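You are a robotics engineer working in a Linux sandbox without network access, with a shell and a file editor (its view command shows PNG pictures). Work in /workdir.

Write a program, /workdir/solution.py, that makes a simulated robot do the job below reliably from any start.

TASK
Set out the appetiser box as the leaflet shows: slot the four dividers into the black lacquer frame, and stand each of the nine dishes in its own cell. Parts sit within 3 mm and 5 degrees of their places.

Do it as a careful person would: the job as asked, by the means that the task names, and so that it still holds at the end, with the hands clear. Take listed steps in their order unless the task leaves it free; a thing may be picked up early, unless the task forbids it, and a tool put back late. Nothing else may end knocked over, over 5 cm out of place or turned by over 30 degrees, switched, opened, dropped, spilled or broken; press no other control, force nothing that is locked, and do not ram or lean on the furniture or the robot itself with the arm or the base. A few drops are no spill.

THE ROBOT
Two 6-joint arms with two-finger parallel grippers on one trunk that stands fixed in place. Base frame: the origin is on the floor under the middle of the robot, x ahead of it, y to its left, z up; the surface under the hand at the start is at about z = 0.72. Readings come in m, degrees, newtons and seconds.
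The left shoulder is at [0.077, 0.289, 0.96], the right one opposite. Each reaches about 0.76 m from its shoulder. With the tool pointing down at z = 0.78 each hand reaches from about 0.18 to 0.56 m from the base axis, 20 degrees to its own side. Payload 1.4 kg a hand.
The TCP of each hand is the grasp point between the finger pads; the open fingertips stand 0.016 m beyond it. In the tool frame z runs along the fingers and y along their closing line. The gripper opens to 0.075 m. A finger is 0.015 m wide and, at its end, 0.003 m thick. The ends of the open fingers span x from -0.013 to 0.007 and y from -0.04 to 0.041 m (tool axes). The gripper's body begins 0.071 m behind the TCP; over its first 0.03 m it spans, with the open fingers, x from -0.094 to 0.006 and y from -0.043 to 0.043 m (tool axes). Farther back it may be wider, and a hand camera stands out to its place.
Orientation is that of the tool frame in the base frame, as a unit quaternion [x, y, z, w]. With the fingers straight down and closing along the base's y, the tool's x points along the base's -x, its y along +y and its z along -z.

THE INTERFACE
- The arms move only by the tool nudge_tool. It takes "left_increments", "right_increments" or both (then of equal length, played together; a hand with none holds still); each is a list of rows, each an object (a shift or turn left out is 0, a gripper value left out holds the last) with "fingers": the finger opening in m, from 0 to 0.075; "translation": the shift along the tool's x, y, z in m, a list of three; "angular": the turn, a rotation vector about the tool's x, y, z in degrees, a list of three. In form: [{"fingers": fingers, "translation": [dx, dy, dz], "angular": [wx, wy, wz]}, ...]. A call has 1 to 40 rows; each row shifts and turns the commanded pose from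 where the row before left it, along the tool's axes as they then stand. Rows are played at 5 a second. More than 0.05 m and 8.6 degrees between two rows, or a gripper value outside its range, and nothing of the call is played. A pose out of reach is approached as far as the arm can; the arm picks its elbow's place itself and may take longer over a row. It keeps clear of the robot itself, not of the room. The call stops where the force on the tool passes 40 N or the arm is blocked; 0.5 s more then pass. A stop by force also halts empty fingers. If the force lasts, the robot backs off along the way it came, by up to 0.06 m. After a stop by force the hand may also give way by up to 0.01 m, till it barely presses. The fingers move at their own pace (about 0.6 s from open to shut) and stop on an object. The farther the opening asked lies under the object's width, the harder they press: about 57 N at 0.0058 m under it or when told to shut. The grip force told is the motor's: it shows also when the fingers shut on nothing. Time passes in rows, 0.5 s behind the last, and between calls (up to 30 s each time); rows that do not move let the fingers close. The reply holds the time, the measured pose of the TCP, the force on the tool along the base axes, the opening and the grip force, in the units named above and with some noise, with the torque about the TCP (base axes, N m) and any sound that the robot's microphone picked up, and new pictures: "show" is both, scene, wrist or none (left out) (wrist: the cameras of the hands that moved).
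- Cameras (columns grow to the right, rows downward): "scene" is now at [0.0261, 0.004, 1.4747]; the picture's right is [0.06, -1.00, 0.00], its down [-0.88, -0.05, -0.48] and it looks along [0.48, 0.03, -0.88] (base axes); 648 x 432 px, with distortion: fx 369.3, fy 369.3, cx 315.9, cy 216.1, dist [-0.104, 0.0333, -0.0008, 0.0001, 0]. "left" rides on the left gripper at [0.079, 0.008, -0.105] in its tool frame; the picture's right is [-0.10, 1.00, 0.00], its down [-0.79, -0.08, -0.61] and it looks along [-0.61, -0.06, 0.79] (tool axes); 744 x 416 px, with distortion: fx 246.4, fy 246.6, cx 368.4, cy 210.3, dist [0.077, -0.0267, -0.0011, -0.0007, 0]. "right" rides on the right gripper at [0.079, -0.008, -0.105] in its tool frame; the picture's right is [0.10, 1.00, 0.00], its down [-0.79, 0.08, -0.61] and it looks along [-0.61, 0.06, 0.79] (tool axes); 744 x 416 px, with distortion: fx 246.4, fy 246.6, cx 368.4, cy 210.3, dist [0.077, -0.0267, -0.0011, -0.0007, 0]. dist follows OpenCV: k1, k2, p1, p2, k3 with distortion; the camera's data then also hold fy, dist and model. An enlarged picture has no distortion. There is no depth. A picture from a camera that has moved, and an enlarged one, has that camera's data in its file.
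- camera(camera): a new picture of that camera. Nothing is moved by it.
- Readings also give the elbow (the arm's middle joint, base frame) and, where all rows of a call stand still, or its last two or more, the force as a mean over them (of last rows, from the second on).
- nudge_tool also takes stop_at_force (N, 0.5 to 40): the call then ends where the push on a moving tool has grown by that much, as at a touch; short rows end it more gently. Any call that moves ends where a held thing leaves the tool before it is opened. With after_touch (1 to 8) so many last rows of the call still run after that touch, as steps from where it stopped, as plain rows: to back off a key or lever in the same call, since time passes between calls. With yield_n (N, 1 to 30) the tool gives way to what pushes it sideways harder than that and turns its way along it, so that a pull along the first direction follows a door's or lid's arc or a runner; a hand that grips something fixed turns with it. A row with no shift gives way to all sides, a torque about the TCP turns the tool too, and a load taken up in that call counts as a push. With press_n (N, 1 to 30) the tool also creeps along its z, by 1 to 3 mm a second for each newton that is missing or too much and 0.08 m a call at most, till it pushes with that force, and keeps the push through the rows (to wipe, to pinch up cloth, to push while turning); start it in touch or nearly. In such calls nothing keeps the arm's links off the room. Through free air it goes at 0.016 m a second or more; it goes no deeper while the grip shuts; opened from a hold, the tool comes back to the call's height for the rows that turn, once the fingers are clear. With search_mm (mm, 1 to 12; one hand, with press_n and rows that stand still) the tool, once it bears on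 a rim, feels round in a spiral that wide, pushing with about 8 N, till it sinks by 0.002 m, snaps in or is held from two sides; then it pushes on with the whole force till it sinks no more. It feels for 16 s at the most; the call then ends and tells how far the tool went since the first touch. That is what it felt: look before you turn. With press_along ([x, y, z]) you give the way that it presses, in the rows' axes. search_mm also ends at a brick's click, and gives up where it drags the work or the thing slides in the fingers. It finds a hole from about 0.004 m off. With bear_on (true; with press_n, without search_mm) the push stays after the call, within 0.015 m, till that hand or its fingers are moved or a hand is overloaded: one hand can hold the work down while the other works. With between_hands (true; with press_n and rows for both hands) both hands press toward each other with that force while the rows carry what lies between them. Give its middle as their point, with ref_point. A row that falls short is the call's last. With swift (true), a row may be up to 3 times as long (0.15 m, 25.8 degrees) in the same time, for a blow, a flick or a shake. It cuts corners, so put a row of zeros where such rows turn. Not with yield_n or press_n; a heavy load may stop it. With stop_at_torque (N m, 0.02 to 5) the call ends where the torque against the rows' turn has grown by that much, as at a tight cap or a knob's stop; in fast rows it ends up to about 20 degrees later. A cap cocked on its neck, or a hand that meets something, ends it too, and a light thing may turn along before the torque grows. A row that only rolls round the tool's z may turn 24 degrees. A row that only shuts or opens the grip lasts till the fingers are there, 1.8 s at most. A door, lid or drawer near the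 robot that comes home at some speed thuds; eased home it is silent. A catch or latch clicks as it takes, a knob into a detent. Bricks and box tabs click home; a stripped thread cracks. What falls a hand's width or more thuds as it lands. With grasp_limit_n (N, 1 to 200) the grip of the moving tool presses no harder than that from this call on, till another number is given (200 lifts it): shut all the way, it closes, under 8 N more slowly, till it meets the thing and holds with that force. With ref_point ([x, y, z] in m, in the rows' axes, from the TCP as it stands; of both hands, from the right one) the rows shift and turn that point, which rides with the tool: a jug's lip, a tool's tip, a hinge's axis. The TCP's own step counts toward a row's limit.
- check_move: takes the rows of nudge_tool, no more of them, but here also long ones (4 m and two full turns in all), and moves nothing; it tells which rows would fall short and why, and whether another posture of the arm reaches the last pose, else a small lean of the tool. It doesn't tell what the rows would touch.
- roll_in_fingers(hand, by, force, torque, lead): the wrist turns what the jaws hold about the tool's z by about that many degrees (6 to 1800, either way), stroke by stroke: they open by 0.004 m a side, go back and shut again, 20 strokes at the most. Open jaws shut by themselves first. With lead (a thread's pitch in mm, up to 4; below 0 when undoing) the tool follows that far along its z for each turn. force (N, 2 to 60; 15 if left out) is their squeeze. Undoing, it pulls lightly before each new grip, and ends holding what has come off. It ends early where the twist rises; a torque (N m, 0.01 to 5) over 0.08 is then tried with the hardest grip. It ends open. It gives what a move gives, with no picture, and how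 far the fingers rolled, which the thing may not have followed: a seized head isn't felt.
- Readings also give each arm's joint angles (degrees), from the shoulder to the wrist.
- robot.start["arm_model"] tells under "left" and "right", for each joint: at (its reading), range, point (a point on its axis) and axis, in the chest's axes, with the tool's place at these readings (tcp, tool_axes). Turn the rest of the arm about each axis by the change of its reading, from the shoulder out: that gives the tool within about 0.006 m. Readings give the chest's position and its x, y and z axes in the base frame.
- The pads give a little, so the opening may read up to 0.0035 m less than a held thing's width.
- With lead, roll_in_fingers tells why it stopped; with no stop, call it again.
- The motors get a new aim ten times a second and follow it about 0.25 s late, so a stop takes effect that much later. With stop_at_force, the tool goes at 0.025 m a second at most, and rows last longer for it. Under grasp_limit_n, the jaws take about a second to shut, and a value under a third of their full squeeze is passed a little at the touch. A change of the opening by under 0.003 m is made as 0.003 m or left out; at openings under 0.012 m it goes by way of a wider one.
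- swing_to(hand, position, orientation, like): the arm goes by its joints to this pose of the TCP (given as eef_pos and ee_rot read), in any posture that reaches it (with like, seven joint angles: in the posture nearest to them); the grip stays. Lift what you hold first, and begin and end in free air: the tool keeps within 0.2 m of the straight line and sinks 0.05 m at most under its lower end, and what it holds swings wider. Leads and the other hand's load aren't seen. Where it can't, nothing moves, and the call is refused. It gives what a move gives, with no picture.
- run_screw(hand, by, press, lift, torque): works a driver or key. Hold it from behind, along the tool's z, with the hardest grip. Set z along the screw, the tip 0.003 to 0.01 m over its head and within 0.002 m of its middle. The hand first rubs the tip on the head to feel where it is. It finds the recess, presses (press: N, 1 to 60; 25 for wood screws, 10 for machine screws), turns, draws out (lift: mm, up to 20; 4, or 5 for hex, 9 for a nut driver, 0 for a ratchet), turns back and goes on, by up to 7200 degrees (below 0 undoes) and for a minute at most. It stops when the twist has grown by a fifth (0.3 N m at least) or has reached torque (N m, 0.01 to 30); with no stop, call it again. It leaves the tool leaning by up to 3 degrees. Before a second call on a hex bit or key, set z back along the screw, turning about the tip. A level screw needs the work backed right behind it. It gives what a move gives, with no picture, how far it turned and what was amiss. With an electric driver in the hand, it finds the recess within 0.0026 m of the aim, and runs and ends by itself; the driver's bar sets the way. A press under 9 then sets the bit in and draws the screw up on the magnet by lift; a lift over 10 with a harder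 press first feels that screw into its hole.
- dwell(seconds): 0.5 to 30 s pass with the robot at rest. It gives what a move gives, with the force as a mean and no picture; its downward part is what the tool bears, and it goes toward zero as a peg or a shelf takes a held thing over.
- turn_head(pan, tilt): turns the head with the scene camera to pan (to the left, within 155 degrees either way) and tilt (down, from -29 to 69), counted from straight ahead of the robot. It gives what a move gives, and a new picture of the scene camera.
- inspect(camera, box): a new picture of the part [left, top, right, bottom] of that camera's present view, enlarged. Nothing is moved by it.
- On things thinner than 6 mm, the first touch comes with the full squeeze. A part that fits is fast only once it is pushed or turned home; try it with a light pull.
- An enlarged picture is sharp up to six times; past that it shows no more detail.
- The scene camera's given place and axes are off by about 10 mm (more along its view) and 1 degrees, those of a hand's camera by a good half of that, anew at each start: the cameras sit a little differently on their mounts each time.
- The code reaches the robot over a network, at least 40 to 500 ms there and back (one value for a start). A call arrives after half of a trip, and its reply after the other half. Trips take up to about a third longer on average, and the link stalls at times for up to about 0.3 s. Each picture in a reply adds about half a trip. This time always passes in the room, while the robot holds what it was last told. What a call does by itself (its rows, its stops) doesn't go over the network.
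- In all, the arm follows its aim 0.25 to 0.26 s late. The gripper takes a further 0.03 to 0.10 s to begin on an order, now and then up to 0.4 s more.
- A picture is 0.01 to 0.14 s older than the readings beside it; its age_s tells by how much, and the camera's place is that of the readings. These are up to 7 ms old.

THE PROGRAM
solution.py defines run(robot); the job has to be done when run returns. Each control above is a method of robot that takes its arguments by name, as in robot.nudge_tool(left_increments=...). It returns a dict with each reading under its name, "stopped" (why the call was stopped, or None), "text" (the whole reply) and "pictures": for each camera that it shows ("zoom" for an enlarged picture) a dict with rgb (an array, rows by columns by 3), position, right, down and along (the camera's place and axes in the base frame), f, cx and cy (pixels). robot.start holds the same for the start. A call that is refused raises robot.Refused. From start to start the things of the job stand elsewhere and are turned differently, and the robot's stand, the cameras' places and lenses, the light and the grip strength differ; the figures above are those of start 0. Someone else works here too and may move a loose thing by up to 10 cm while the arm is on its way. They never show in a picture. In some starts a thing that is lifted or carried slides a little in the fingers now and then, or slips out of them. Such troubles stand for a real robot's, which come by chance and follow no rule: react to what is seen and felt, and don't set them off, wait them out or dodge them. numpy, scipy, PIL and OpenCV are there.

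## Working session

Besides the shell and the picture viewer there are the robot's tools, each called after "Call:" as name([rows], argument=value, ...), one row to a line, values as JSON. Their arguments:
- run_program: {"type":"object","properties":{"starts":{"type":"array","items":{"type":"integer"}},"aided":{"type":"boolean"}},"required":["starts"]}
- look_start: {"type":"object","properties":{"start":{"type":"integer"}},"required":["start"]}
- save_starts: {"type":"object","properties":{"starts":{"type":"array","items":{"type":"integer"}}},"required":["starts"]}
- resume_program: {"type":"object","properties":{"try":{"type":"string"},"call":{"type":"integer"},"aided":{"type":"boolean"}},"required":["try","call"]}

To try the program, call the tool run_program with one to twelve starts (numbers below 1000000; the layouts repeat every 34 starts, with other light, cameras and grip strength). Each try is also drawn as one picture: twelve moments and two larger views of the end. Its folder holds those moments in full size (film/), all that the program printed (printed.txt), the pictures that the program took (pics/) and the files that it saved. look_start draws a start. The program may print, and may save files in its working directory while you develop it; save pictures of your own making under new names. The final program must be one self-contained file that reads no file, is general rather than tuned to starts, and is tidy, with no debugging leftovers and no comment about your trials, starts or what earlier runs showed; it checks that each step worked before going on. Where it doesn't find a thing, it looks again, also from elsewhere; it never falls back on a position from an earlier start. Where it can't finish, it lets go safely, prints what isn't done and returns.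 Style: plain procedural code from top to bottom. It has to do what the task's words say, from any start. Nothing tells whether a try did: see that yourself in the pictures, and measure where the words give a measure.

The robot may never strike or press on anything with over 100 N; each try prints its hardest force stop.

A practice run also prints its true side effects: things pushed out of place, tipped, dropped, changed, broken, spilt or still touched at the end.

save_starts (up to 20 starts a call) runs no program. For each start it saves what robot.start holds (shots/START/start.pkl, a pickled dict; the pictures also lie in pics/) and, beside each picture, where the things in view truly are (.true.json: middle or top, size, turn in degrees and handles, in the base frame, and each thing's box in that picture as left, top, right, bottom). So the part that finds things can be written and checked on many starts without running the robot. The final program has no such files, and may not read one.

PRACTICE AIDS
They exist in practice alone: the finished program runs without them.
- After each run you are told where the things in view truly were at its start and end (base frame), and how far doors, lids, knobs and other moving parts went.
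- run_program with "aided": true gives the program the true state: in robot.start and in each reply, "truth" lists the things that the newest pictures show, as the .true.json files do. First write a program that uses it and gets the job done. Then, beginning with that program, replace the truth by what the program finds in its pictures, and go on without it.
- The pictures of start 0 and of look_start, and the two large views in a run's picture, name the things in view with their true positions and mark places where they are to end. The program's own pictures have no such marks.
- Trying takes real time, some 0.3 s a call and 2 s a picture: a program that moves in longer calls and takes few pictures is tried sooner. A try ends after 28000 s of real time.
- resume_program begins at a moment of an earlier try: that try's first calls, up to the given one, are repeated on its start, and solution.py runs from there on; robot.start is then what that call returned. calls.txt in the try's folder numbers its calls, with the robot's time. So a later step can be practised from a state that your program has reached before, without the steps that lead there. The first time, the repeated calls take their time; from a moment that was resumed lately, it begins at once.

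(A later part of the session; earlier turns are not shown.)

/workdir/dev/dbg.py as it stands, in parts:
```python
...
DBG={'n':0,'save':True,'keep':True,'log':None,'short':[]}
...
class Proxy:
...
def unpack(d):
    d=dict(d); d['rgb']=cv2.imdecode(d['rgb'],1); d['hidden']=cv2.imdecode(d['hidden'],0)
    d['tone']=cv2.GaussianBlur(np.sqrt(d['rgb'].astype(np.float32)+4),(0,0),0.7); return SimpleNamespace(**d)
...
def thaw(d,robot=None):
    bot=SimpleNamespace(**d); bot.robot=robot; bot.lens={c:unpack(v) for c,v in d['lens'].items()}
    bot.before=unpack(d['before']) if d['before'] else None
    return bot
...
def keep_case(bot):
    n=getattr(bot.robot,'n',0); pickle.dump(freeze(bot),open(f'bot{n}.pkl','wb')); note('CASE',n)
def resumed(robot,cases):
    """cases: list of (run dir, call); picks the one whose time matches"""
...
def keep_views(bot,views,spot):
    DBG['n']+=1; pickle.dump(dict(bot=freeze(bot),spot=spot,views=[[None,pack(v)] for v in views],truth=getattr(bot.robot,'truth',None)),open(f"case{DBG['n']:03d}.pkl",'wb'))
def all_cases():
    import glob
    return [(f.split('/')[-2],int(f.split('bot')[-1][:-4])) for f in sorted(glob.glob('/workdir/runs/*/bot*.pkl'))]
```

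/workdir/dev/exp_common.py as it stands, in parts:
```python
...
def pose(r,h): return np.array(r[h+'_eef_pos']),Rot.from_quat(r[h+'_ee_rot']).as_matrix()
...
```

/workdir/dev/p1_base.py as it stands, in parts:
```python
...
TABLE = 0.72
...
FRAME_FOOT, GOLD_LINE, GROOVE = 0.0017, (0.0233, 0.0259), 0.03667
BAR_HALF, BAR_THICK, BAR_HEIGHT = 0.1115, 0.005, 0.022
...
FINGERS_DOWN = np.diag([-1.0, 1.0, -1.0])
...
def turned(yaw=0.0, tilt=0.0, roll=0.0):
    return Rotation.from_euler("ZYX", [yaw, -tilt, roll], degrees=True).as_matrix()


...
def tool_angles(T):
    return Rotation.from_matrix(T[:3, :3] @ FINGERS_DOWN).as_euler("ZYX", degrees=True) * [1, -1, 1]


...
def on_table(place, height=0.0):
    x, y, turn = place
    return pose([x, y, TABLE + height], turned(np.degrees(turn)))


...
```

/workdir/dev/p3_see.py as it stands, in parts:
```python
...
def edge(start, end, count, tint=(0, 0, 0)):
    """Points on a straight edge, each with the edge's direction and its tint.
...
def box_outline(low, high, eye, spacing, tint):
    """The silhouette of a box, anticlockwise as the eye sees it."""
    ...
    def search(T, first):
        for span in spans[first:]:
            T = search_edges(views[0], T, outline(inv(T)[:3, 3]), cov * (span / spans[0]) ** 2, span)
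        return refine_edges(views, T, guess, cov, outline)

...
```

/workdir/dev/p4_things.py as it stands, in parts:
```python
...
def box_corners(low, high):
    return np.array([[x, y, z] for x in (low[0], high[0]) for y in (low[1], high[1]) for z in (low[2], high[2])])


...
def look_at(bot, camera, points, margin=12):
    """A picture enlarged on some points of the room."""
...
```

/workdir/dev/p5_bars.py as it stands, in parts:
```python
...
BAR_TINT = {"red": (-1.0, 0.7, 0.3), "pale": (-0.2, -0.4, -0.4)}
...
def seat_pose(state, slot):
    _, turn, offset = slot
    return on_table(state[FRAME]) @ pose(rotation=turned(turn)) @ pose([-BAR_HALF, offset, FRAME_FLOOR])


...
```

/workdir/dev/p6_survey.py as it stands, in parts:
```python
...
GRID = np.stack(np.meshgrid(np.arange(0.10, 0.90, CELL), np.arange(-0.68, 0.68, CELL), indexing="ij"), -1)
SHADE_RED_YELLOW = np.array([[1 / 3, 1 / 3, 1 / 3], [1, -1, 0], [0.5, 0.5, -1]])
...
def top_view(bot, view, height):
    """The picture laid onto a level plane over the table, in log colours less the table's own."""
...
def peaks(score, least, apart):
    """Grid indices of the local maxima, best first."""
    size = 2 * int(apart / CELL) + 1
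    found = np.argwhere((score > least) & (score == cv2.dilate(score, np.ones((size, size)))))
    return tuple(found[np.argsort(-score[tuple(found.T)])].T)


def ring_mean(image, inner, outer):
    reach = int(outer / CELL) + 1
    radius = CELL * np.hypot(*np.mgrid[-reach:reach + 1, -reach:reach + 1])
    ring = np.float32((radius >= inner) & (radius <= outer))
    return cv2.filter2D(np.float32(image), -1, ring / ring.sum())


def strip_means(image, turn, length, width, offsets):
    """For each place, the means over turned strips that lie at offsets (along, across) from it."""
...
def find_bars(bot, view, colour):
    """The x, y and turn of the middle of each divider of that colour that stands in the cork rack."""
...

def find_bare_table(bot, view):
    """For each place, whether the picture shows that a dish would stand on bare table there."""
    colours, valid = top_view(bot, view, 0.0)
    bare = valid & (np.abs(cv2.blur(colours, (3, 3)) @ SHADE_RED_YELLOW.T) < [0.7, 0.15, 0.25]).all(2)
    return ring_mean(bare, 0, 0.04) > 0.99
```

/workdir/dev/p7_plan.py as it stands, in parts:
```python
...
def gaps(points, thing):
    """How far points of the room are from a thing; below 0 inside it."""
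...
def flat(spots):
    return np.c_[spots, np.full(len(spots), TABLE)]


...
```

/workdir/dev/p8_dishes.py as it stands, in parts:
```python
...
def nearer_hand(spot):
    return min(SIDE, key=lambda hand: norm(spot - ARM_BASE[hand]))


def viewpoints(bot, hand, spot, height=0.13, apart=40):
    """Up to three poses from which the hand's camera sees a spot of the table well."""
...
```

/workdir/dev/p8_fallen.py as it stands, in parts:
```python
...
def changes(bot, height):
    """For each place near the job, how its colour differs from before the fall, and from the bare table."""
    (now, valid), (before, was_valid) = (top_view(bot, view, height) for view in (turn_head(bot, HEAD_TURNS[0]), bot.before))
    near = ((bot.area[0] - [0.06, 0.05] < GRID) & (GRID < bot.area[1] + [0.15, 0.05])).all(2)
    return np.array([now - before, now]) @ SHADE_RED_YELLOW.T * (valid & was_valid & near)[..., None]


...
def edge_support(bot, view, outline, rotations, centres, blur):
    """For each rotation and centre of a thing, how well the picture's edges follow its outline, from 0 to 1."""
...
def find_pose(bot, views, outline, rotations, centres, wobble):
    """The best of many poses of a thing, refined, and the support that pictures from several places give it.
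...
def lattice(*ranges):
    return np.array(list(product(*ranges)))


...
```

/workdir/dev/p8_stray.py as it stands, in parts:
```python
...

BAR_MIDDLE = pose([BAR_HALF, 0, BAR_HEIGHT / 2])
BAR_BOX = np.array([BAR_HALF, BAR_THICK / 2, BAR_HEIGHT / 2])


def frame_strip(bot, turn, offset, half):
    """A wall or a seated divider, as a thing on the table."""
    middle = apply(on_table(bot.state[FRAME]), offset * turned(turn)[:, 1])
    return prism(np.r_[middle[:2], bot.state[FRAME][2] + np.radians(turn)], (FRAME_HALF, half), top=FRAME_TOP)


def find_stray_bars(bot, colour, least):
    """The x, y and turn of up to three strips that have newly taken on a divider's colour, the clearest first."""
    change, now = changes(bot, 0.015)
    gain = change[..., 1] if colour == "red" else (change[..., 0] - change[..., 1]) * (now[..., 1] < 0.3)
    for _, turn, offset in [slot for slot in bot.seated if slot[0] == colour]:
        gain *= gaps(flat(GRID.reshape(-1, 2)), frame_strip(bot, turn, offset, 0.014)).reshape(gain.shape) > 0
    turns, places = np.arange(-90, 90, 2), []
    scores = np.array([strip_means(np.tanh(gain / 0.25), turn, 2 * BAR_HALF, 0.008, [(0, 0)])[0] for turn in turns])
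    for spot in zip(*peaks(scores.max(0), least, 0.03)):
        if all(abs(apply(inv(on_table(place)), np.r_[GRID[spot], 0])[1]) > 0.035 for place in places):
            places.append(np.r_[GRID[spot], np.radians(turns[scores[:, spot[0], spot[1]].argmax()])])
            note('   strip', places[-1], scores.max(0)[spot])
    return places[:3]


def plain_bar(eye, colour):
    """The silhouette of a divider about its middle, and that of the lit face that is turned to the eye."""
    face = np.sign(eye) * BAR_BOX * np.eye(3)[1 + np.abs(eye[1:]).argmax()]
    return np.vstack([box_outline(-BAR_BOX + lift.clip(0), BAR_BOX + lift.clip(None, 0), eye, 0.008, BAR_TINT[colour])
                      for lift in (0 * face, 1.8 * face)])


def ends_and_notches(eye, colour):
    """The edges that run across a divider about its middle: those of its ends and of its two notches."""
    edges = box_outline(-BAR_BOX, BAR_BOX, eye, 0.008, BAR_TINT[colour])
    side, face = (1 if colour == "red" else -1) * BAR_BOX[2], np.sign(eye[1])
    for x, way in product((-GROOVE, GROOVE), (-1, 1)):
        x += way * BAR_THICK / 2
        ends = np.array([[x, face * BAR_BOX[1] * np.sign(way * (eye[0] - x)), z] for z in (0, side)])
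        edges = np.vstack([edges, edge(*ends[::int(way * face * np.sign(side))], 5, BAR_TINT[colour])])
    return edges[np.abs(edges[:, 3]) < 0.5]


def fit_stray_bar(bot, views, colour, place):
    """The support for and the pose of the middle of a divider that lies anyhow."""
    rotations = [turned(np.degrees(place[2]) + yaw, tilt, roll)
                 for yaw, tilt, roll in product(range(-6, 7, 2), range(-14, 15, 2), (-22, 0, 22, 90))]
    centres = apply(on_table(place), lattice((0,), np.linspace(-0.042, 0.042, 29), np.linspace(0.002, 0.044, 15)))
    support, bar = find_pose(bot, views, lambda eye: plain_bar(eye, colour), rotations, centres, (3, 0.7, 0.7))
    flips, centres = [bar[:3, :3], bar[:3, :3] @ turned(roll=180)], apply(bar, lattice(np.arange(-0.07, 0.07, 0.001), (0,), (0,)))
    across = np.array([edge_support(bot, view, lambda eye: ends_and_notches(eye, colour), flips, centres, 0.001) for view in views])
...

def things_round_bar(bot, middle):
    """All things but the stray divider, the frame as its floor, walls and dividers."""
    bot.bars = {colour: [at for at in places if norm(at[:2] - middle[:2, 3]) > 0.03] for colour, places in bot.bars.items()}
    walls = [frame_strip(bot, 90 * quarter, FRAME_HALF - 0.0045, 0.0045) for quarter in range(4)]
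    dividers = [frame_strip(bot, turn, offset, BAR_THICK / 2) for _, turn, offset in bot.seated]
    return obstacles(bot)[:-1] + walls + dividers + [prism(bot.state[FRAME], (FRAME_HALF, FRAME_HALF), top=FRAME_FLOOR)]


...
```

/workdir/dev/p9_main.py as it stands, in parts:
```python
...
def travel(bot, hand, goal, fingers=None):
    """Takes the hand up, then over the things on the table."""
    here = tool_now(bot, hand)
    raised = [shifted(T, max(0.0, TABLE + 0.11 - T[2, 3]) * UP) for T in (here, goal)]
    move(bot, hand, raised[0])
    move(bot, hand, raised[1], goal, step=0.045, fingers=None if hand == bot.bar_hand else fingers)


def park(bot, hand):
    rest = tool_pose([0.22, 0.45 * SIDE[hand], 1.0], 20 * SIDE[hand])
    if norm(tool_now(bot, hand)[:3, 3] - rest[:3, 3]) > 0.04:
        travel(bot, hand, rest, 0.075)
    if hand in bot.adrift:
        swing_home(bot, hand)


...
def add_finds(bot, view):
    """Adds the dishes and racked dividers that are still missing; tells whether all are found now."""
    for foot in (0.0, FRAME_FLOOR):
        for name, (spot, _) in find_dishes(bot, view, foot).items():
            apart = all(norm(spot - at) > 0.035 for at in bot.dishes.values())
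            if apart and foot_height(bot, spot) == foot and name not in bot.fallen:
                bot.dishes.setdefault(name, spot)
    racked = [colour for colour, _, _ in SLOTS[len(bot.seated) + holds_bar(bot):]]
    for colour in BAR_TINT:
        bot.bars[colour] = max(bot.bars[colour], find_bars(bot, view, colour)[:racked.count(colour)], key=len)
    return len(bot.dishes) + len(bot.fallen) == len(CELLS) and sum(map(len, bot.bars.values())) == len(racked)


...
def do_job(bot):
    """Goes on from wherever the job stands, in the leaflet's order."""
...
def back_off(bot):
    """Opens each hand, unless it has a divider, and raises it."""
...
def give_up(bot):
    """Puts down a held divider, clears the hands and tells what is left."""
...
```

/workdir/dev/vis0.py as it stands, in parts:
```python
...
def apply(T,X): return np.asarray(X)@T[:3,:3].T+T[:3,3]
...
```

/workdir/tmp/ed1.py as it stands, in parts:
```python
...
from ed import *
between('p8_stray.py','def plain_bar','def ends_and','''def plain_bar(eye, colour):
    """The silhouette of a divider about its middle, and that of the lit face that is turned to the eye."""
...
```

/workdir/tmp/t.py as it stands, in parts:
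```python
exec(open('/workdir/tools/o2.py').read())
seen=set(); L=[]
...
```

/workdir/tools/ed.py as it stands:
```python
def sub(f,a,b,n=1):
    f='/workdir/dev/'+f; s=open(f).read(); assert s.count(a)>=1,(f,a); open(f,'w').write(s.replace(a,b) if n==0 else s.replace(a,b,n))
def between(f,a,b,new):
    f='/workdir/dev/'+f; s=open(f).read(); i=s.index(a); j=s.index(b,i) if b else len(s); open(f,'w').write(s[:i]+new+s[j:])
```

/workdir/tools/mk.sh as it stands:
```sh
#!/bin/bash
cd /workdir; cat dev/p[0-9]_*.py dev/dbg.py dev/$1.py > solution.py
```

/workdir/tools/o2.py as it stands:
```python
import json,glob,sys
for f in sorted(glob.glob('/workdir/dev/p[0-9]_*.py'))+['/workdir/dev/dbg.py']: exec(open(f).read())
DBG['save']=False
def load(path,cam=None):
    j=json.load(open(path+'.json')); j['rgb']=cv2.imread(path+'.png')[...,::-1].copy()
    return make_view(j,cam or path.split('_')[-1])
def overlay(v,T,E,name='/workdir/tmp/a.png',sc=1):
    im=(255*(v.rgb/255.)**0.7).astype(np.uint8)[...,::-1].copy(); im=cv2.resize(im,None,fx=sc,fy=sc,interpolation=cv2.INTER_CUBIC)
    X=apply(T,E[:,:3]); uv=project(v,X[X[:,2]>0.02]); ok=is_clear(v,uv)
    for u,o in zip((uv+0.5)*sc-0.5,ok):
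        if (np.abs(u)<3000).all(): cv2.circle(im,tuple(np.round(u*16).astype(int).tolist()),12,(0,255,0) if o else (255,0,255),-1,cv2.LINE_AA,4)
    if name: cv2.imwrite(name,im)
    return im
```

```bash
cd /workdir && grep -n "STOP\|fell short" runs/045_start206/log.txt | cut -c1-220; n=$(grep -n "STOP" runs/045_start206/log.txt | head -1 | cut -d: -f1); sed -n "$((n-22)),$((n+8))p" runs/045_start206/log.txt | grep -v " lag " | cut -c1-170; python3 - <<'E'
import re
P=[]
for l in open('/workdir/runs/045_start206/log.txt'):
    m=re.search(r"#(\d+) \S+ (\w) (\[.*?\]) \d+ p=\[(.*?)\]",l)
    if m:
        p=eval(m[4])
        if abs(p[1])>0.47 or p[0]>0.6: print(m[1],m[2],m[3],p)
E
```

```text
557:      #370 678.7s l ['travel', 'take_racked_bar'] 8 p=[0.1928, 0.6343, 0.8651] w=0.0395 g=0.2 F=[-0.3, 0.0, 0.4] STOP stopped in row 8 (left hand): the arm was blocked; the commanded pose is now the measured one TEXT
620:      #418 762.5s l ['travel', 'take_racked_bar'] 8 p=[0.1932, 0.6374, 0.866] w=0.0395 g=0.1 F=[0.6, 2.4, 0.4] STOP stopped in row 8 (left hand): the arm was blocked; the commanded pose is now the measured one TEXT t
725:PRINT Setback: the left hand fell short of its goal
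740:PRINT Setback: the left hand fell short of its goal
      #356 653.0s r ['travel', 'table_views'] 1 p=[0.3847, -0.4575, 0.9803] w=0.075 g=0.2 F=[0.3, -0.4, 1.0]  
      #357 656.4s r ['travel', 'table_views'] 13 p=[0.4069, -0.4009, 0.982] w=0.075 g=0.1 F=[-0.2, -0.8, -0.1]  
      #359 659.2s r ['travel', 'table_views'] 1 p=[0.4069, -0.401, 0.982] w=0.075 g=0.0 F=[0.5, 0.3, -0.3]  
      #360 661.9s r ['travel', 'table_views'] 10 p=[0.3196, -0.0494, 0.9812] w=0.075 g=0.1 F=[-2.7, -2.2, -1.0]  
   survey right (0, 68) 9 [0, 1] [ 0.4201 -0.0358 -0.0246]
      #362 664.8s r ['travel', 'park'] 1 p=[0.3199, -0.0497, 0.9814] w=0.075 g=0.1 F=[-2.0, -2.1, -1.2]  
      #363 667.7s r ['travel', 'park'] 11 p=[0.2179, -0.4543, 1.0025] w=0.075 g=0.0 F=[-1.4, 1.0, -0.4]  
== bar ('pale', 0, 0.03667) [ 0.4201 -0.0358 -0.0246]
      #366 670.4s r ['travel', 'watch_frame'] 1 p=[0.2186, -0.4537, 1.0025] w=0.075 g=0.1 F=[-0.2, 0.5, -1.0]  
      #367 674.9s r ['travel', 'watch_frame'] 19 p=[0.3234, -0.2547, 0.9472] w=0.075 g=0.1 F=[-1.1, 0.0, -1.9]  
   [81] frame_r found=415 share=0.69 surprise=0.8/0.8
      #369 676.6s l ['travel', 'take_racked_bar'] 1 p=[0.2278, 0.4516, 1.0007] w=0.0745 g=0.0 F=[-0.2, -1.8, -1.0]  
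      #370 678.7s l ['travel', 'take_racked_bar'] 8 p=[0.1928, 0.6343, 0.8651] w=0.0395 g=0.2 F=[-0.3, 0.0, 0.4] STOP stopped in row 8 (left hand): the arm was blocked; t
PRINT Setback: stopped in row 8 (left hand): the arm was blocked; the commanded pose is now the measured one
TRUTH [('red divider', [0.39, -0.04, 0.739], -93.0, 0), ('pale divider', [0.425, -0.078, 0.739], -2.0, 0), ('red divider', [0.463, -0.043, 0.739], 87.0, 0), ('pale divide
CASE 370
      #371 679.9s l ['grip', 'back_off'] 1 p=[0.1928, 0.6342, 0.865] w=0.0505 g=0.1 F=[-0.7, 0.4, -0.1]  TEXT stops so far: 1
      #372 680.8s l ['back_off', 'run'] 1 p=[0.1928, 0.6342, 0.865] w=0.0505 g=0.1 F=[0.3, 1.0, -0.5]  TEXT stops so far: 1
370 l ['travel', 'take_racked_bar'] (0.1928, 0.6343, 0.8651)
371 l ['grip', 'back_off'] (0.1928, 0.6342, 0.865)
372 l ['back_off', 'run'] (0.1928, 0.6342, 0.865)
375 l ['travel', 'park'] (0.1928, 0.6342, 0.865)
418 l ['travel', 'take_racked_bar'] (0.1932, 0.6374, 0.866)
419 l ['grip', 'back_off'] (0.1936, 0.6373, 0.8659)
420 l ['back_off', 'run'] (0.1936, 0.6373, 0.8659)
423 l ['travel', 'park'] (0.1936, 0.6373, 0.8659)
494 l ['travel', 'take_racked_bar'] (0.2037, 0.7139, 0.8423)
495 l ['grip', 'back_off'] (0.2042, 0.7152, 0.8419)
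496 l ['back_off', 'run'] (0.2047, 0.7162, 0.8418)
499 l ['travel', 'park'] (0.2052, 0.7185, 0.8415)
```

View /workdir/runs/045_start206/film.png

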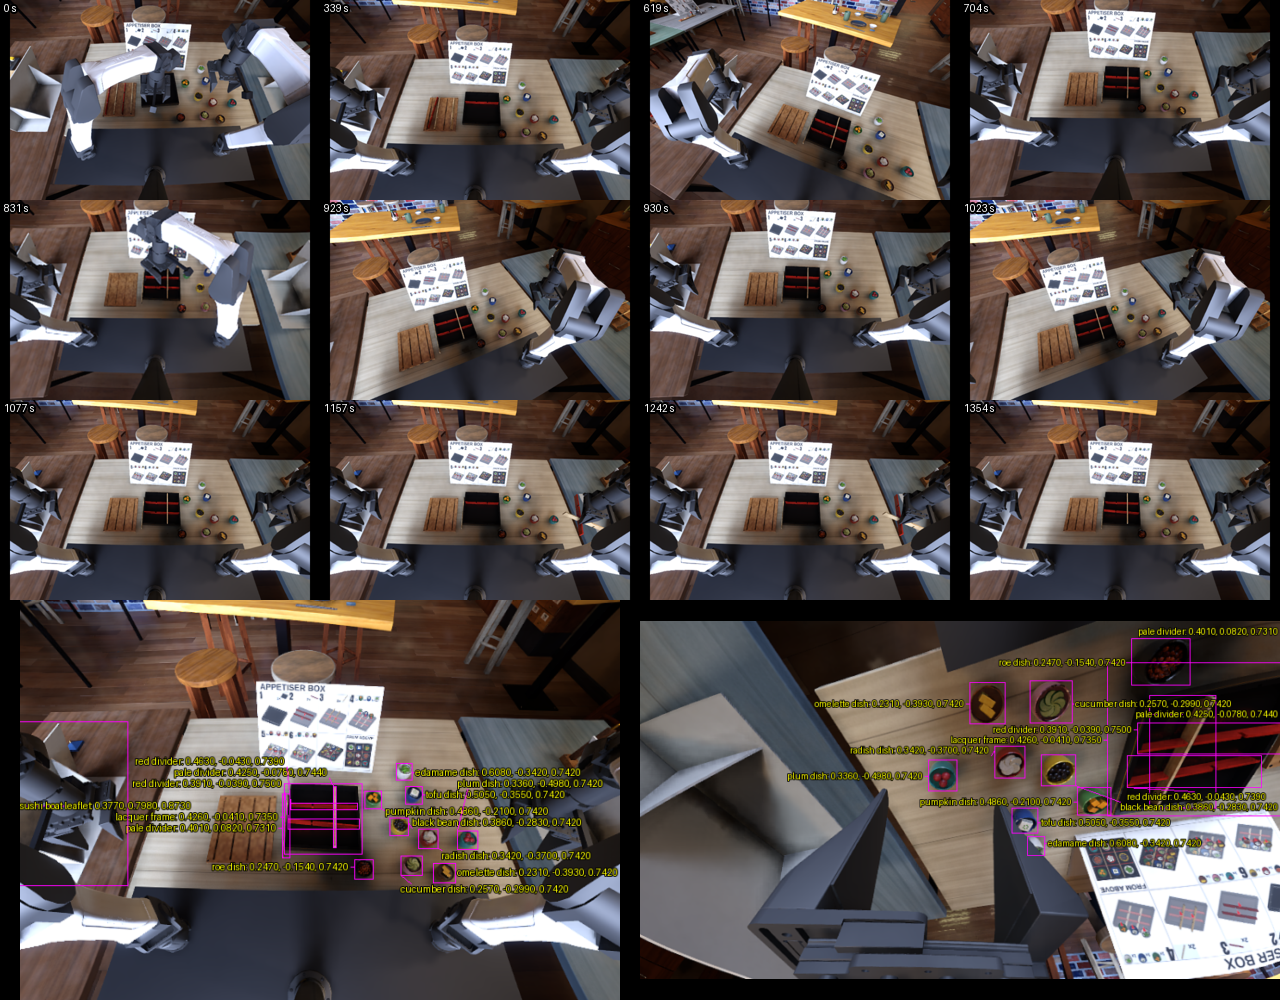

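```bash
cd /workdir && cat > tmp/pc.py <<'E'
exec(open('/workdir/tools/o2.py').read())
rows=[]
for f in ['212/case086','215/case101','217/case110']:
    c=pickle.load(open(f'runs/045_start{f}.pkl','rb')); bot=thaw(c['bot']); head=bot.lens['scene']; turn_head=lambda bot,turn: head
    ch,now=changes(bot,0.015)
    crop=lambda a: cv2.resize(a[60:320,280:600][::-1,::-1],None,fx=1.3,fy=1.3)
    t=top_view(bot,head,0.015)[0]
    v=unpack(c['views'][0][1]); 
    rows.append(np.hstack([crop(np.clip(160*np.exp(t),0,255).astype(np.uint8)[...,::-1]),crop(np.dstack(3*[np.clip(128+ch[...,0]*400,0,255)]).astype(np.uint8)),crop(np.dstack(3*[np.clip(128+ch[...,2]*600,0,255)]).astype(np.uint8))]))
cv2.imwrite('tmp/a.png',np.vstack(rows))
E
python3 tmp/pc.py
```

```text
(no output)
```

View /workdir/tmp/a.png

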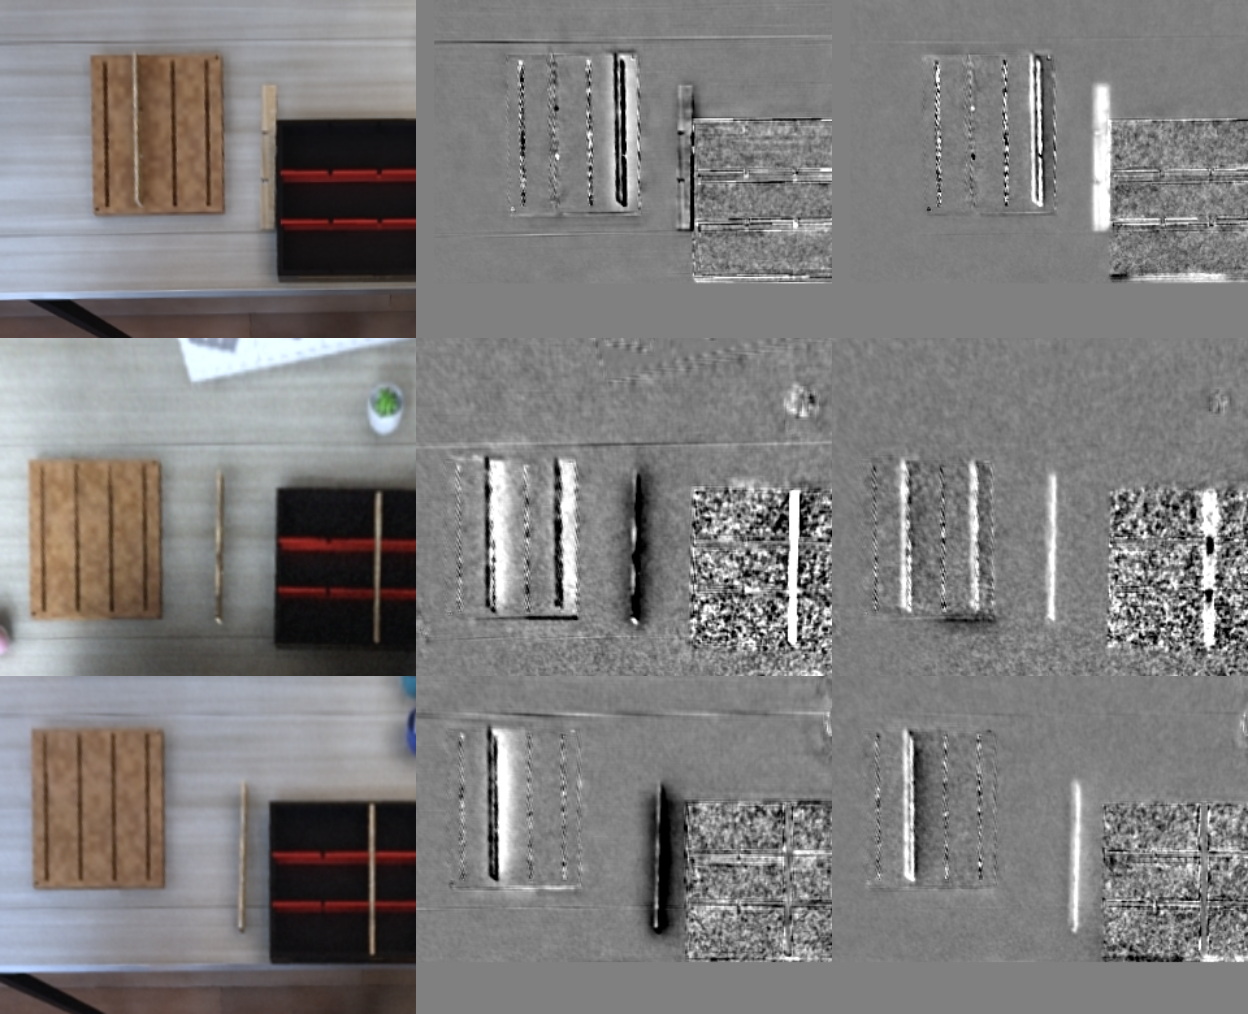

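```bash
cd /workdir && python3 - <<'E'
import sys; sys.path.insert(0,'tools')
from ed import *
between('p8_stray.py','def find_stray_bars(','def things_round_bar','''def find_stray_bars(bot, colour, least):
    """The x, y and turn of up to three strips that have newly taken on a divider's colour, the clearest first.

    A pale one is yellower than the table, less red than the cork and much lighter than the frame.
    """
    change, now = changes(bot, 0.015)
    (lighter, redder, yellower), was_bare = np.moveaxis(change, 2, 0), is_bare(now - change)
    gain = redder if colour == "red" else np.max([1.5 * yellower * was_bare, np.minimum(lighter, -2 * redder - 0.1), lighter - 0.6], 0)
    for _, turn, offset in bot.seated:
        gain *= gaps(flat(GRID.reshape(-1, 2)), frame_strip(bot, turn, offset, 0.012)).reshape(gain.shape) > 0
    turns, places = np.arange(-90, 90, 2), []
    scores = np.array([strip_means(np.tanh(gain / 0.25), turn, 2 * BAR_HALF, 0.008, [(0, 0)])[0] for turn in turns])
    for spot in zip(*peaks(scores.max(0), least, 0.03)):
        if all(abs(apply(inv(on_table(place)), np.r_[GRID[spot], 0])[1]) > 0.035 for place in places):
            places.append(np.r_[GRID[spot], np.radians(turns[scores[:, spot[0], spot[1]].argmax()])])
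            note('   strip', places[-1], scores.max(0)[spot])
    return places[:3]


def plain_bar(eye, tint):
    """The silhouette of a divider about its middle, and that of the lit face that is turned to the eye."""
    face = np.sign(eye) * BAR_BOX * np.eye(3)[1 + np.abs(eye[1:]).argmax()]
    return np.vstack([box_outline(-BAR_BOX + lift.clip(0), BAR_BOX + lift.clip(None, 0), eye, 0.008, tint)
                      for lift in (0 * face, 1.8 * face)])


def ends_and_notches(eye, colour, tint):
    """The edges that run across a divider about its middle: those of its ends and of its two notches."""
    edges = box_outline(-BAR_BOX, BAR_BOX, eye, 0.008, tint)
    side, face = (1 if colour == "red" else -1) * BAR_BOX[2], np.sign(eye[1])
    for x, way in product((-GROOVE, GROOVE), (-1, 1)):
        x += way * BAR_THICK / 2
        ends = np.array([[x, face * BAR_BOX[1] * np.sign(way * (eye[0] - x)), z] for z in (0, side)])
        edges = np.vstack([edges, edge(*ends[::int(way * face * np.sign(side))], 5, tint)])
    return edges[np.abs(edges[:, 3]) < 0.5]


def fit_stray_bar(bot, views, colour, tint, place):
    """The support for and the pose of the middle of a divider that lies anyhow."""
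    rotations = [turned(np.degrees(place[2]) + yaw, tilt, roll)
                 for yaw, tilt, roll in product(range(-6, 7, 2), range(-14, 15, 2), (-22, 0, 22, 90))]
    centres = apply(on_table(place), lattice((0,), np.linspace(-0.042, 0.042, 29), np.linspace(0.002, 0.044, 15)))
    support, bar = find_pose(bot, views, lambda eye: plain_bar(eye, tint), rotations, centres, (3, 0.7, 0.7))
    flips, centres = [bar[:3, :3], bar[:3, :3] @ turned(roll=180)], apply(bar, lattice(np.arange(-0.07, 0.07, 0.001), (0,), (0,)))
    across = np.array([edge_support(bot, view, lambda eye: ends_and_notches(eye, colour, tint), flips, centres, 0.001) for view in views])
    across = (0.1 * across + maximum_filter1d(across, 7)).mean(0)
    flip, centre = np.unravel_index(across.argmax(), across.shape)
    note('   across', across.max(1))
    return support, pose(centres[centre], flips[flip])


def is_loose_bar(bot, middle):
    """Whether a fitted divider is neither sunk into the table nor one of those that are in."""
    seats = [seat_pose(bot.state, slot) @ BAR_MIDDLE for slot in bot.seated]
    return (apply(middle, box_corners(-BAR_BOX, BAR_BOX))[:, 2].min() > TABLE - 0.005
            and all(np.abs(apply(inv(seat) @ middle, [BAR_BOX * [end, 0, 0] for end in (-1, 1)])[:, 1:]).max() > 0.01 for seat in seats))


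def locate_stray_bar(bot, colour):
    """The hand that is nearer to a divider that has left its slot and the pose of its middle, or twice None."""
    least, found = 0.35, (None, None)
    for place in find_stray_bars(bot, colour, 0.45 if bot.bar_tries == 1 else 0.3):
        hand, views = nearer_hand(place[:2]), []
        for T in viewpoints(bot, hand, place[:2], 0.16, 65):
            travel(bot, hand, T, 0.075)
            views.append(look_at(bot, hand, apply(on_table(place), box_corners([-0.125, -0.025, 0], [0.125, 0.025, 0.05]))))
        keep_views(bot, views, place)
        for tint in STRAY_TINTS[colour] if len(views) > 1 else ():
            support, middle = fit_stray_bar(bot, views, colour, tint, place)
            note('   stray', support, middle[:3, 3], tool_angles(middle @ pose(rotation=FINGERS_DOWN)), is_loose_bar(bot, middle))
            if support > least and is_loose_bar(bot, middle):
                least, found = support, (hand, middle)
        if least > 0.42:
            break
        park(bot, hand)
    return found


''')
sub('p8_stray.py','BAR_HEIGHT / 2])\n\n\ndef frame_strip','BAR_HEIGHT / 2])\nSTRAY_TINTS = {"red": [BAR_TINT["red"]], "pale": [BAR_TINT["pale"], (-0.9, 0.0, 1.2)]}\n\n\ndef frame_strip')
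between('p6_survey.py','def find_bare_table(',None,'''def is_bare(colours):
    return (np.abs(cv2.blur(colours, (3, 3))) < [0.7, 0.15, 0.25]).all(2)


def find_bare_table(bot, view):
    """For each place, whether the picture shows that a dish would stand on bare table there."""
    colours, valid = top_view(bot, view, 0.0)
    return ring_mean(valid & is_bare(colours @ SHADE_RED_YELLOW.T), 0, 0.04) > 0.99
''')
sub('p9_main.py','''        bot.bars[colour] = max(bot.bars[colour], find_bars(bot, view, colour)[:racked.count(colour)], key=len)
''','''        slots = bot.rack or bot.bars["red"]
        bars = [bar for bar in find_bars(bot, view, colour)
                if not slots or (np.abs(np.subtract(slots, bar))[:, :2] < [0.05, 0.075]).all(1).any()]
        bot.bars[colour] = max(bot.bars[colour], bars[:racked.count(colour)], key=len)
''')
E
cat > tmp/bs.py <<'E'
exec(open('/workdir/tools/o2.py').read())
S=[]
def note(*a): S.append(f"{a[1][:2].round(2)} {a[2]:.2f}")
cases=[(f,None) for f in sorted(glob.glob('runs/043_*/bar*.pkl'))]+[(f'runs/045_start{f}.pkl',t) for f,t in [('212/case086',(.505,.1)),('215/case101',(.423,.177)),('217/case110',(.46,.146)),('217/case089',(.44,0))]]
for f,t in cases:
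    c=pickle.load(open(f,'rb')); bot=thaw(c['bot']); head=unpack(c['head']) if t is None else bot.lens['scene']; turn_head=lambda bot,turn: head
    if t is None and c['colour']=='red': continue
    S.clear(); find_stray_bars(bot,'pale',0.2)
    print(f[14:],t or (c['truth']['centre'],c['truth']['tilt']),S[:3])
E
python3 tmp/bs.py
```

```text
206/bar2.pkl ([0.391, 0.246, 0.735], 0) []
206/bar3.pkl ([0.403, 0.106, 0.731], 0) ['[0.4  0.11] 0.67']
207/bar2.pkl ([0.39, 0.296, 0.735], 0) []
207/bar3.pkl ([0.373, 0.238, 0.746], 100) ['[0.37 0.24] 0.92']
212/bar2.pkl ([0.541, 0.296, 0.735], 0) []
212/bar3.pkl ([0.54, 0.296, 0.735], 0) []
213/bar2.pkl ([0.49, 0.144, 0.735], 21) ['[0.48 0.16] 0.55']
213/bar3.pkl ([0.49, 0.229, 0.732], 90) ['[0.48 0.24] 0.88']
214/bar2.pkl ([0.419, 0.065, 0.747], 4) ['[0.43 0.06] 0.85', '[0.41 0.29] 0.23']
214/bar3.pkl ([0.39, 0.296, 0.735], 0) []
215/bar2.pkl ([0.438, 0.376, 0.732], 90) ['[0.43 0.39] 0.82']
215/bar3.pkl ([0.438, 0.3, 0.732], 90) ['[0.43 0.31] 0.67']
216/bar2.pkl ([0.44, 0.296, 0.735], 0) []
216/bar3.pkl ([0.441, 0.238, 0.732], 90) ['[0.45 0.24] 0.89']
217/bar2.pkl ([0.541, 0.291, 0.735], 0) []
217/bar3.pkl ([0.507, 0.305, 0.732], 90) ['[0.53 0.32] 0.98', '[0.54 0.4 ] 0.61']
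212/case086.pkl (0.505, 0.1) ['[0.5 0.1] 0.86', '[0.54 0.21] 0.38']
215/case101.pkl (0.423, 0.177) ['[0.42 0.18] 0.79', '[0.44 0.41] 0.56', '[0.44 0.3 ] 0.32']
217/case110.pkl (0.46, 0.146) ['[0.46 0.14] 0.79', '[0.54 0.4 ] 0.59']
217/case089.pkl (0.44, 0) ['[ 0.44 -0.  ] 0.69', '[0.54 0.3 ] 0.43']
```

```bash
cd /workdir && python3 - <<'E'
import sys; sys.path.insert(0,'tools')
from ed import *
sub('p9_main.py','< [0.05, 0.075]','< [0.05, 0.12]')
E
cat > dev/e22.py <<'E'
# resume at a kept case; dividers only
def run(robot):
    global serve_dish
    DBG['log']=open('log.txt','w'); proxy=Proxy(robot); bot=resumed(proxy,all_cases())
    def serve_dish(bot,name): return False
    back_off(bot)
    for _ in range(3):
        try: do_job(bot); print('done'); return
        except (Trouble,robot.Refused) as t: print('Setback',str(t)[:60]); note('PRINT',t); keep_case(bot); back_off(bot)
    give_up(bot)
E
bash tools/mk.sh e22
```

```text
(no output)
```

Call:
resume_program(try="045_start215", call=316, aided=true)

```text
start 215: the program ran to its end; ended at 862 s after 223 calls; force stops 0; side effects: none; picture: runs/046_start215/film.png
truly, at the start (base frame, m): lacquer frame middle [0.519, 0.149, 0.735], turned 88.0 degrees; red divider middle [0.44, 0.448, 0.735], turned 0.0 degrees; pale divider middle [0.44, 0.396, 0.735], turned 0.0 degrees; red divider middle [0.44, 0.344, 0.735], turned 0.0 degrees; pale divider middle [0.44, 0.292, 0.735], turned 0.0 degrees; edamame dish middle [0.624, -0.078, 0.742], turned 31.0 degrees; tofu dish middle [0.635, -0.277, 0.742], turned 167.0 degrees; pumpkin dish middle [0.543, -0.183, 0.742], turned 67.0 degrees; black bean dish middle [0.351, -0.199, 0.742], turned -166.0 degrees; radish dish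 middle [0.349, -0.053, 0.742], turned -108.0 degrees; roe dish middle [0.449, -0.095, 0.742], turned -42.0 degrees; omelette dish middle [0.454, -0.347, 0.742], turned -59.0 degrees; cucumber dish middle [0.28, 0.038, 0.742], turned 157.0 degrees; plum dish middle [0.343, -0.302, 0.742], turned -150.0 degrees; lantern leaflet middle [0.38, -0.711, 0.873], turned 0.0 degrees
truly, at the end (base frame, m): lacquer frame middle [0.385, -0.027, 0.735], turned 89.0 degrees; red divider middle [0.348, -0.026, 0.739], turned -91.0 degrees; pale divider middle [0.383, -0.064, 0.739], turned -1.0 degrees; red divider middle [0.421, -0.028, 0.739], turned -91.0 degrees; pale divider middle [0.385, 0.01, 0.739], turned -1.0 degrees; edamame dish middle [0.624, -0.078, 0.742], turned 31.0 degrees; tofu dish middle [0.635, -0.277, 0.742], turned 167.0 degrees; pumpkin dish middle [0.543, -0.183, 0.742], turned 67.0 degrees; black bean dish middle [0.351, -0.199, 0.742], turned -166.0 degrees; radish dish middle [0.44, -0.221, 0.742], turned -129.0 degrees; roe dish middle [0.522, -0.279, 0.742], turned -68.0 degrees; omelette dish middle [0.454, -0.347, 0.742], turned -59.0 degrees; cucumber dish middle [0.285, 0.527, 0.742], turned -104.0 degrees; plum dish middle [0.343, -0.302, 0.742], turned -150.0 degrees; lantern leaflet middle [0.38, -0.711, 0.873], turned 0.0 degrees
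Setback no pale divider is to be seen in the rack
done
```

Call:
resume_program(try="045_start212", call=364, aided=true)

```text
start 212: the program ran to its end; ended at 972 s after 229 calls; force stops 0; side effects: none; picture: runs/047_start212/film.png
truly, at the start (base frame, m): lacquer frame middle [0.619, 0.015, 0.735], turned -97.0 degrees; red divider middle [0.54, 0.348, 0.735], turned 0.0 degrees; pale divider middle [0.54, 0.296, 0.735], turned 0.0 degrees; red divider middle [0.54, 0.244, 0.735], turned 0.0 degrees; pale divider middle [0.54, 0.192, 0.735], turned 0.0 degrees; edamame dish middle [0.428, -0.224, 0.742], turned -77.0 degrees; tofu dish middle [0.559, -0.346, 0.742], turned -109.0 degrees; pumpkin dish middle [0.39, -0.046, 0.742], turned -87.0 degrees; black bean dish middle [0.679, -0.183, 0.742], turned 135.0 degrees; radish dish middle [0.456, -0.432, 0.742], turned -44.0 degrees; roe dish middle [0.783, -0.203, 0.742], turned 144.0 degrees; omelette dish middle [0.657, -0.342, 0.742], turned -178.0 degrees; cucumber dish middle [0.358, -0.132, 0.742], turned -113.0 degrees; plum dish middle [0.747, -0.386, 0.742], turned 47.0 degrees
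truly, at the end (base frame, m): lacquer frame middle [0.427, -0.032, 0.735], turned -90.0 degrees; red divider middle [0.391, -0.033, 0.739], turned -90.0 degrees; pale divider middle [0.54, 0.296, 0.735], turned 0.0 degrees; red divider middle [0.464, -0.033, 0.739], turned 90.0 degrees; pale divider middle [0.505, 0.1, 0.722], turned -1.0 degrees; edamame dish middle [0.428, -0.224, 0.742], turned -77.0 degrees; tofu dish middle [0.559, -0.346, 0.742], turned -109.0 degrees; pumpkin dish middle [0.52, -0.222, 0.742], turned -114.0 degrees; black bean dish middle [0.679, -0.183, 0.742], turned 135.0 degrees; radish dish middle [0.456, -0.432, 0.742], turned -44.0 degrees; roe dish middle [0.783, -0.203, 0.742], turned 144.0 degrees; omelette dish middle [0.657, -0.342, 0.742], turned -178.0 degrees; cucumber dish middle [0.383, -0.3, 0.742], turned -142.0 degrees; plum dish middle [0.747, -0.386, 0.742], turned 47.0 degrees
Setback the pale divider is not where it was
Setback the pale divider is not where it was
Setback the pale divider is not where it was
Not done: a pale divider, a pale divider, the edamame dish, the tofu dish, the pumpkin dish, the black bean dish, the radish dish, the roe dish, the omelette dish, the cucumber dish, the plum dish
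```

```bash
cd /workdir && for s in 046_start215 047_start212; do grep "^   strip\|^   stray\|^PRINT\|edge grip\|poses" runs/$s/log.txt | cut -c1-130 | head -18; echo; done; python3 - <<'E'
exec(open('/workdir/tools/o2.py').read())
rows=[]
for d in ('046_start215','047_start212'):
    c=pickle.load(open(sorted(glob.glob(f'runs/{d}/case*.pkl'))[0],'rb'))
    rows.append(np.hstack([cv2.resize(unpack(v[1]).rgb[...,::-1],(496,277),interpolation=cv2.INTER_AREA) for v in c['views']]))
cv2.imwrite('tmp/a.png',np.vstack(rows))
E
```

```text
   strip [0.418 0.18  0.   ] 0.7816919
   poses [(0.25, [0.0, 0.4, 0.9]), (0.23000000417232513, [-0.1, -0.3, 1.0]), (0.12999999523162842, [-0.0, -1.0, 0.1])]
   stray 0.2544816 [0.4162 0.1795 0.7375] [ -2.0503  -1.865  -21.6541] True
   poses [(0.17000000178813934, [-0.0, -0.0, 1.0]), (0.14000000059604645, [-0.0, -1.0, 0.2])]
   stray 0.16908926 [0.4229 0.1815 0.718 ] [-0.4315  2.5921  1.6484] False
PRINT no pale divider is to be seen in the rack
   strip [0.418 0.18  0.   ] 0.79000056
   strip [0.436 0.408 0.   ] 0.5422156
   poses [(0.36000001430511475, [-0.0, -0.3, 1.0]), (0.36000001430511475, [-0.0, 0.4, 0.9]), (0.12999999523162842, [-0.0, -1.0, 0.
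   stray 0.3636218 [0.4112 0.1894 0.7354] [  -0.8687    0.6744 -162.6109] True
   poses [(0.1899999976158142, [-0.0, -0.0, 1.0]), (0.12999999523162842, [-0.0, -1.0, 0.1])]
   stray 0.18753564 [0.4225 0.1863 0.7356] [-0.5997  0.7537  0.6845] True
   poses [(0.3199999928474426, [-0.0, -0.2, 1.0]), (0.28999999165534973, [-0.0, 0.3, 1.0]), (0.2800000011920929, [0.0, -1.0, -0.0]
   stray 0.318967 [0.4419 0.3671 0.7235] [   0.5469    0.3084 -169.275 ] False
   poses [(0.1899999976158142, [-0.0, 0.3, 0.9]), (0.11999999731779099, [0.2, -0.3, 0.9]), (0.11999999731779099, [0.0, -1.0, -0.0]
   stray 0.19004756 [0.4277 0.408  0.7243] [  0.2015   0.5982 161.7489] False

   strip [0.496 0.102 0.   ] 0.86343044
   poses [(0.3199999928474426, [-0.0, -1.0, 0.0]), (0.25999999046325684, [-0.0, -0.3, 1.0]), (0.18000000715255737, [0.0, 0.5, 0.9]
   stray 0.3213998 [0.5009 0.1128 0.7348] [-0.3476  1.8111 88.7871] True
   poses [(0.14000000059604645, [-0.0, -1.0, 0.2]), (0.10000000149011612, [0.0, 0.3, 0.9]), (0.07000000029802322, [0.0, -0.3, 1.0]
   stray 0.13640432 [0.5017 0.1116 0.7328] [-0.6018  1.177  79.7272] True
PRINT the pale divider is not where it was
   strip [0.496 0.102 0.   ] 0.8584941
   strip [0.536  0.21   0.0349] 0.3833413
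   poses [(0.33000001311302185, [-0.0, -1.0, 0.1]), (0.2800000011920929, [-0.0, -0.3, 1.0]), (0.18000000715255737, [0.0, 0.5, 0.9]
   stray 0.33406672 [0.501  0.1126 0.7326] [-0.4665  1.185  86.4803] True
   poses [(0.14000000059604645, [-0.0, -1.0, 0.1]), (0.10999999940395355, [-0.0, 0.3, 0.9]), (0.07999999821186066, [0.0, -0.3, 0.9
   stray 0.13819398 [0.5022 0.1117 0.7311] [-0.4166  0.7262 82.1864] True
   poses [(0.3199999928474426, [-0.0, -0.3, 0.9]), (0.25, [0.0, -1.0, 0.1]), (0.23000000417232513, [-0.1, 0.4, 0.9])]
   stray 0.3188152 [0.5631 0.2155 0.7298] [   0.7677    0.5765 -161.604 ] True
   poses [(0.20999999344348907, [-0.0, -0.1, 1.0]), (0.20999999344348907, [0.0, -1.0, -0.0])]
   stray 0.21129227 [0.541  0.1885 0.7295] [1.4805 2.0217 3.8051] False
PRINT the pale divider is not where it was
   strip [0.496 0.102 0.   ] 0.85751104
```

View /workdir/tmp/a.png

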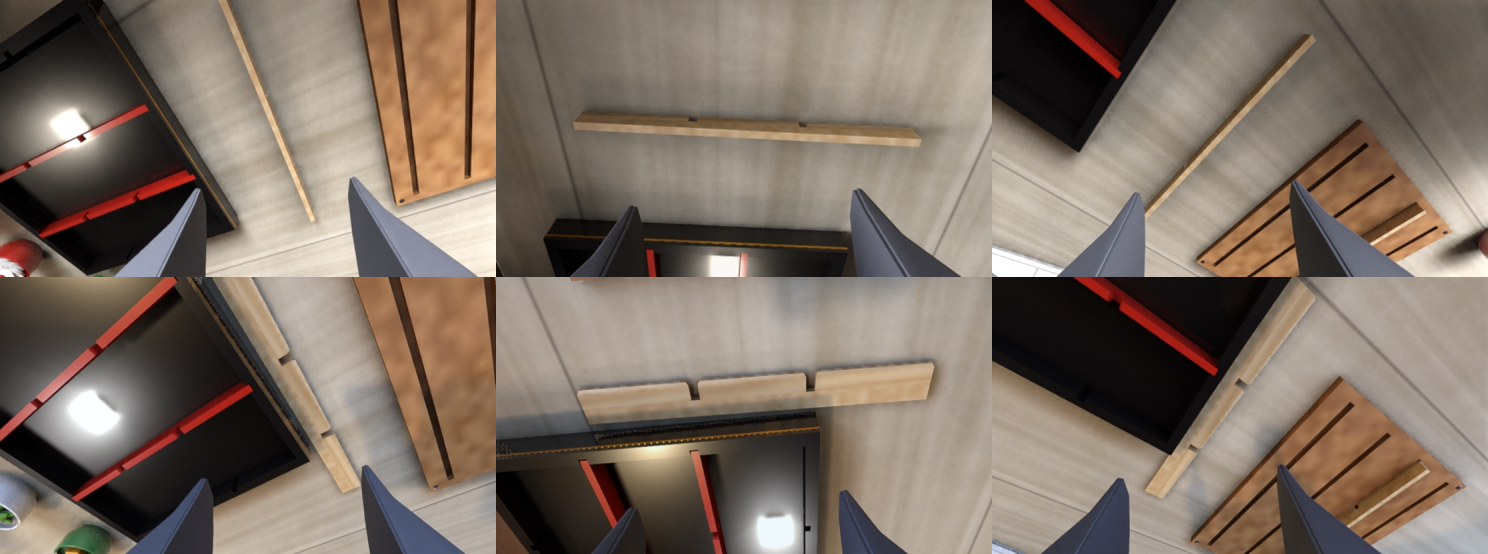

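```bash
cd /workdir && cat > tmp/pt.py <<'E'
exec(open('/workdir/tools/o2.py').read())
def note(*a): pass
rows=[]
for d in ('046_start215','047_start212'):
    c=pickle.load(open(sorted(glob.glob(f'runs/{d}/case*.pkl'))[0],'rb')); bot=thaw(c['bot']); views=[unpack(v[1]) for v in c['views']]
    for tint in [(-2,0,2.1),(-3,-1,3.8),(-2.2,-0.5,2.2)]:
        s,T=fit_stray_bar(bot,views,'pale',tint,c['spot']); print(d,tint,round(s,2),T[:3,3],tool_angles(T@pose(rotation=FINGERS_DOWN)).round())
    rows.append(np.hstack([cv2.resize(np.clip(128+20*(v.tone@np.float32((-2,0,2.1))),0,255).astype(np.uint8),(496,277),interpolation=cv2.INTER_AREA) for v in views]))
cv2.imwrite('tmp/a.png',np.vstack(rows))
E
python3 tmp/pt.py
```

```text
046_start215 (-2, 0, 2.1) 0.4 [0.4215 0.1824 0.734 ] [-1.  2.  1.]
046_start215 (-3, -1, 3.8) 0.51 [0.4215 0.1824 0.734 ] [-1.  2.  1.]
046_start215 (-2.2, -0.5, 2.2) 0.49 [0.4215 0.1824 0.734 ] [-1.  2.  1.]
047_start212 (-2, 0, 2.1) 0.41 [0.5015 0.1119 0.7331] [-1.  1. 77.]
047_start212 (-3, -1, 3.8) 0.57 [0.5016 0.1117 0.7327] [-0.  1. 77.]
047_start212 (-2.2, -0.5, 2.2) 0.53 [0.5022 0.1121 0.7339] [-1.  1. 78.]
```

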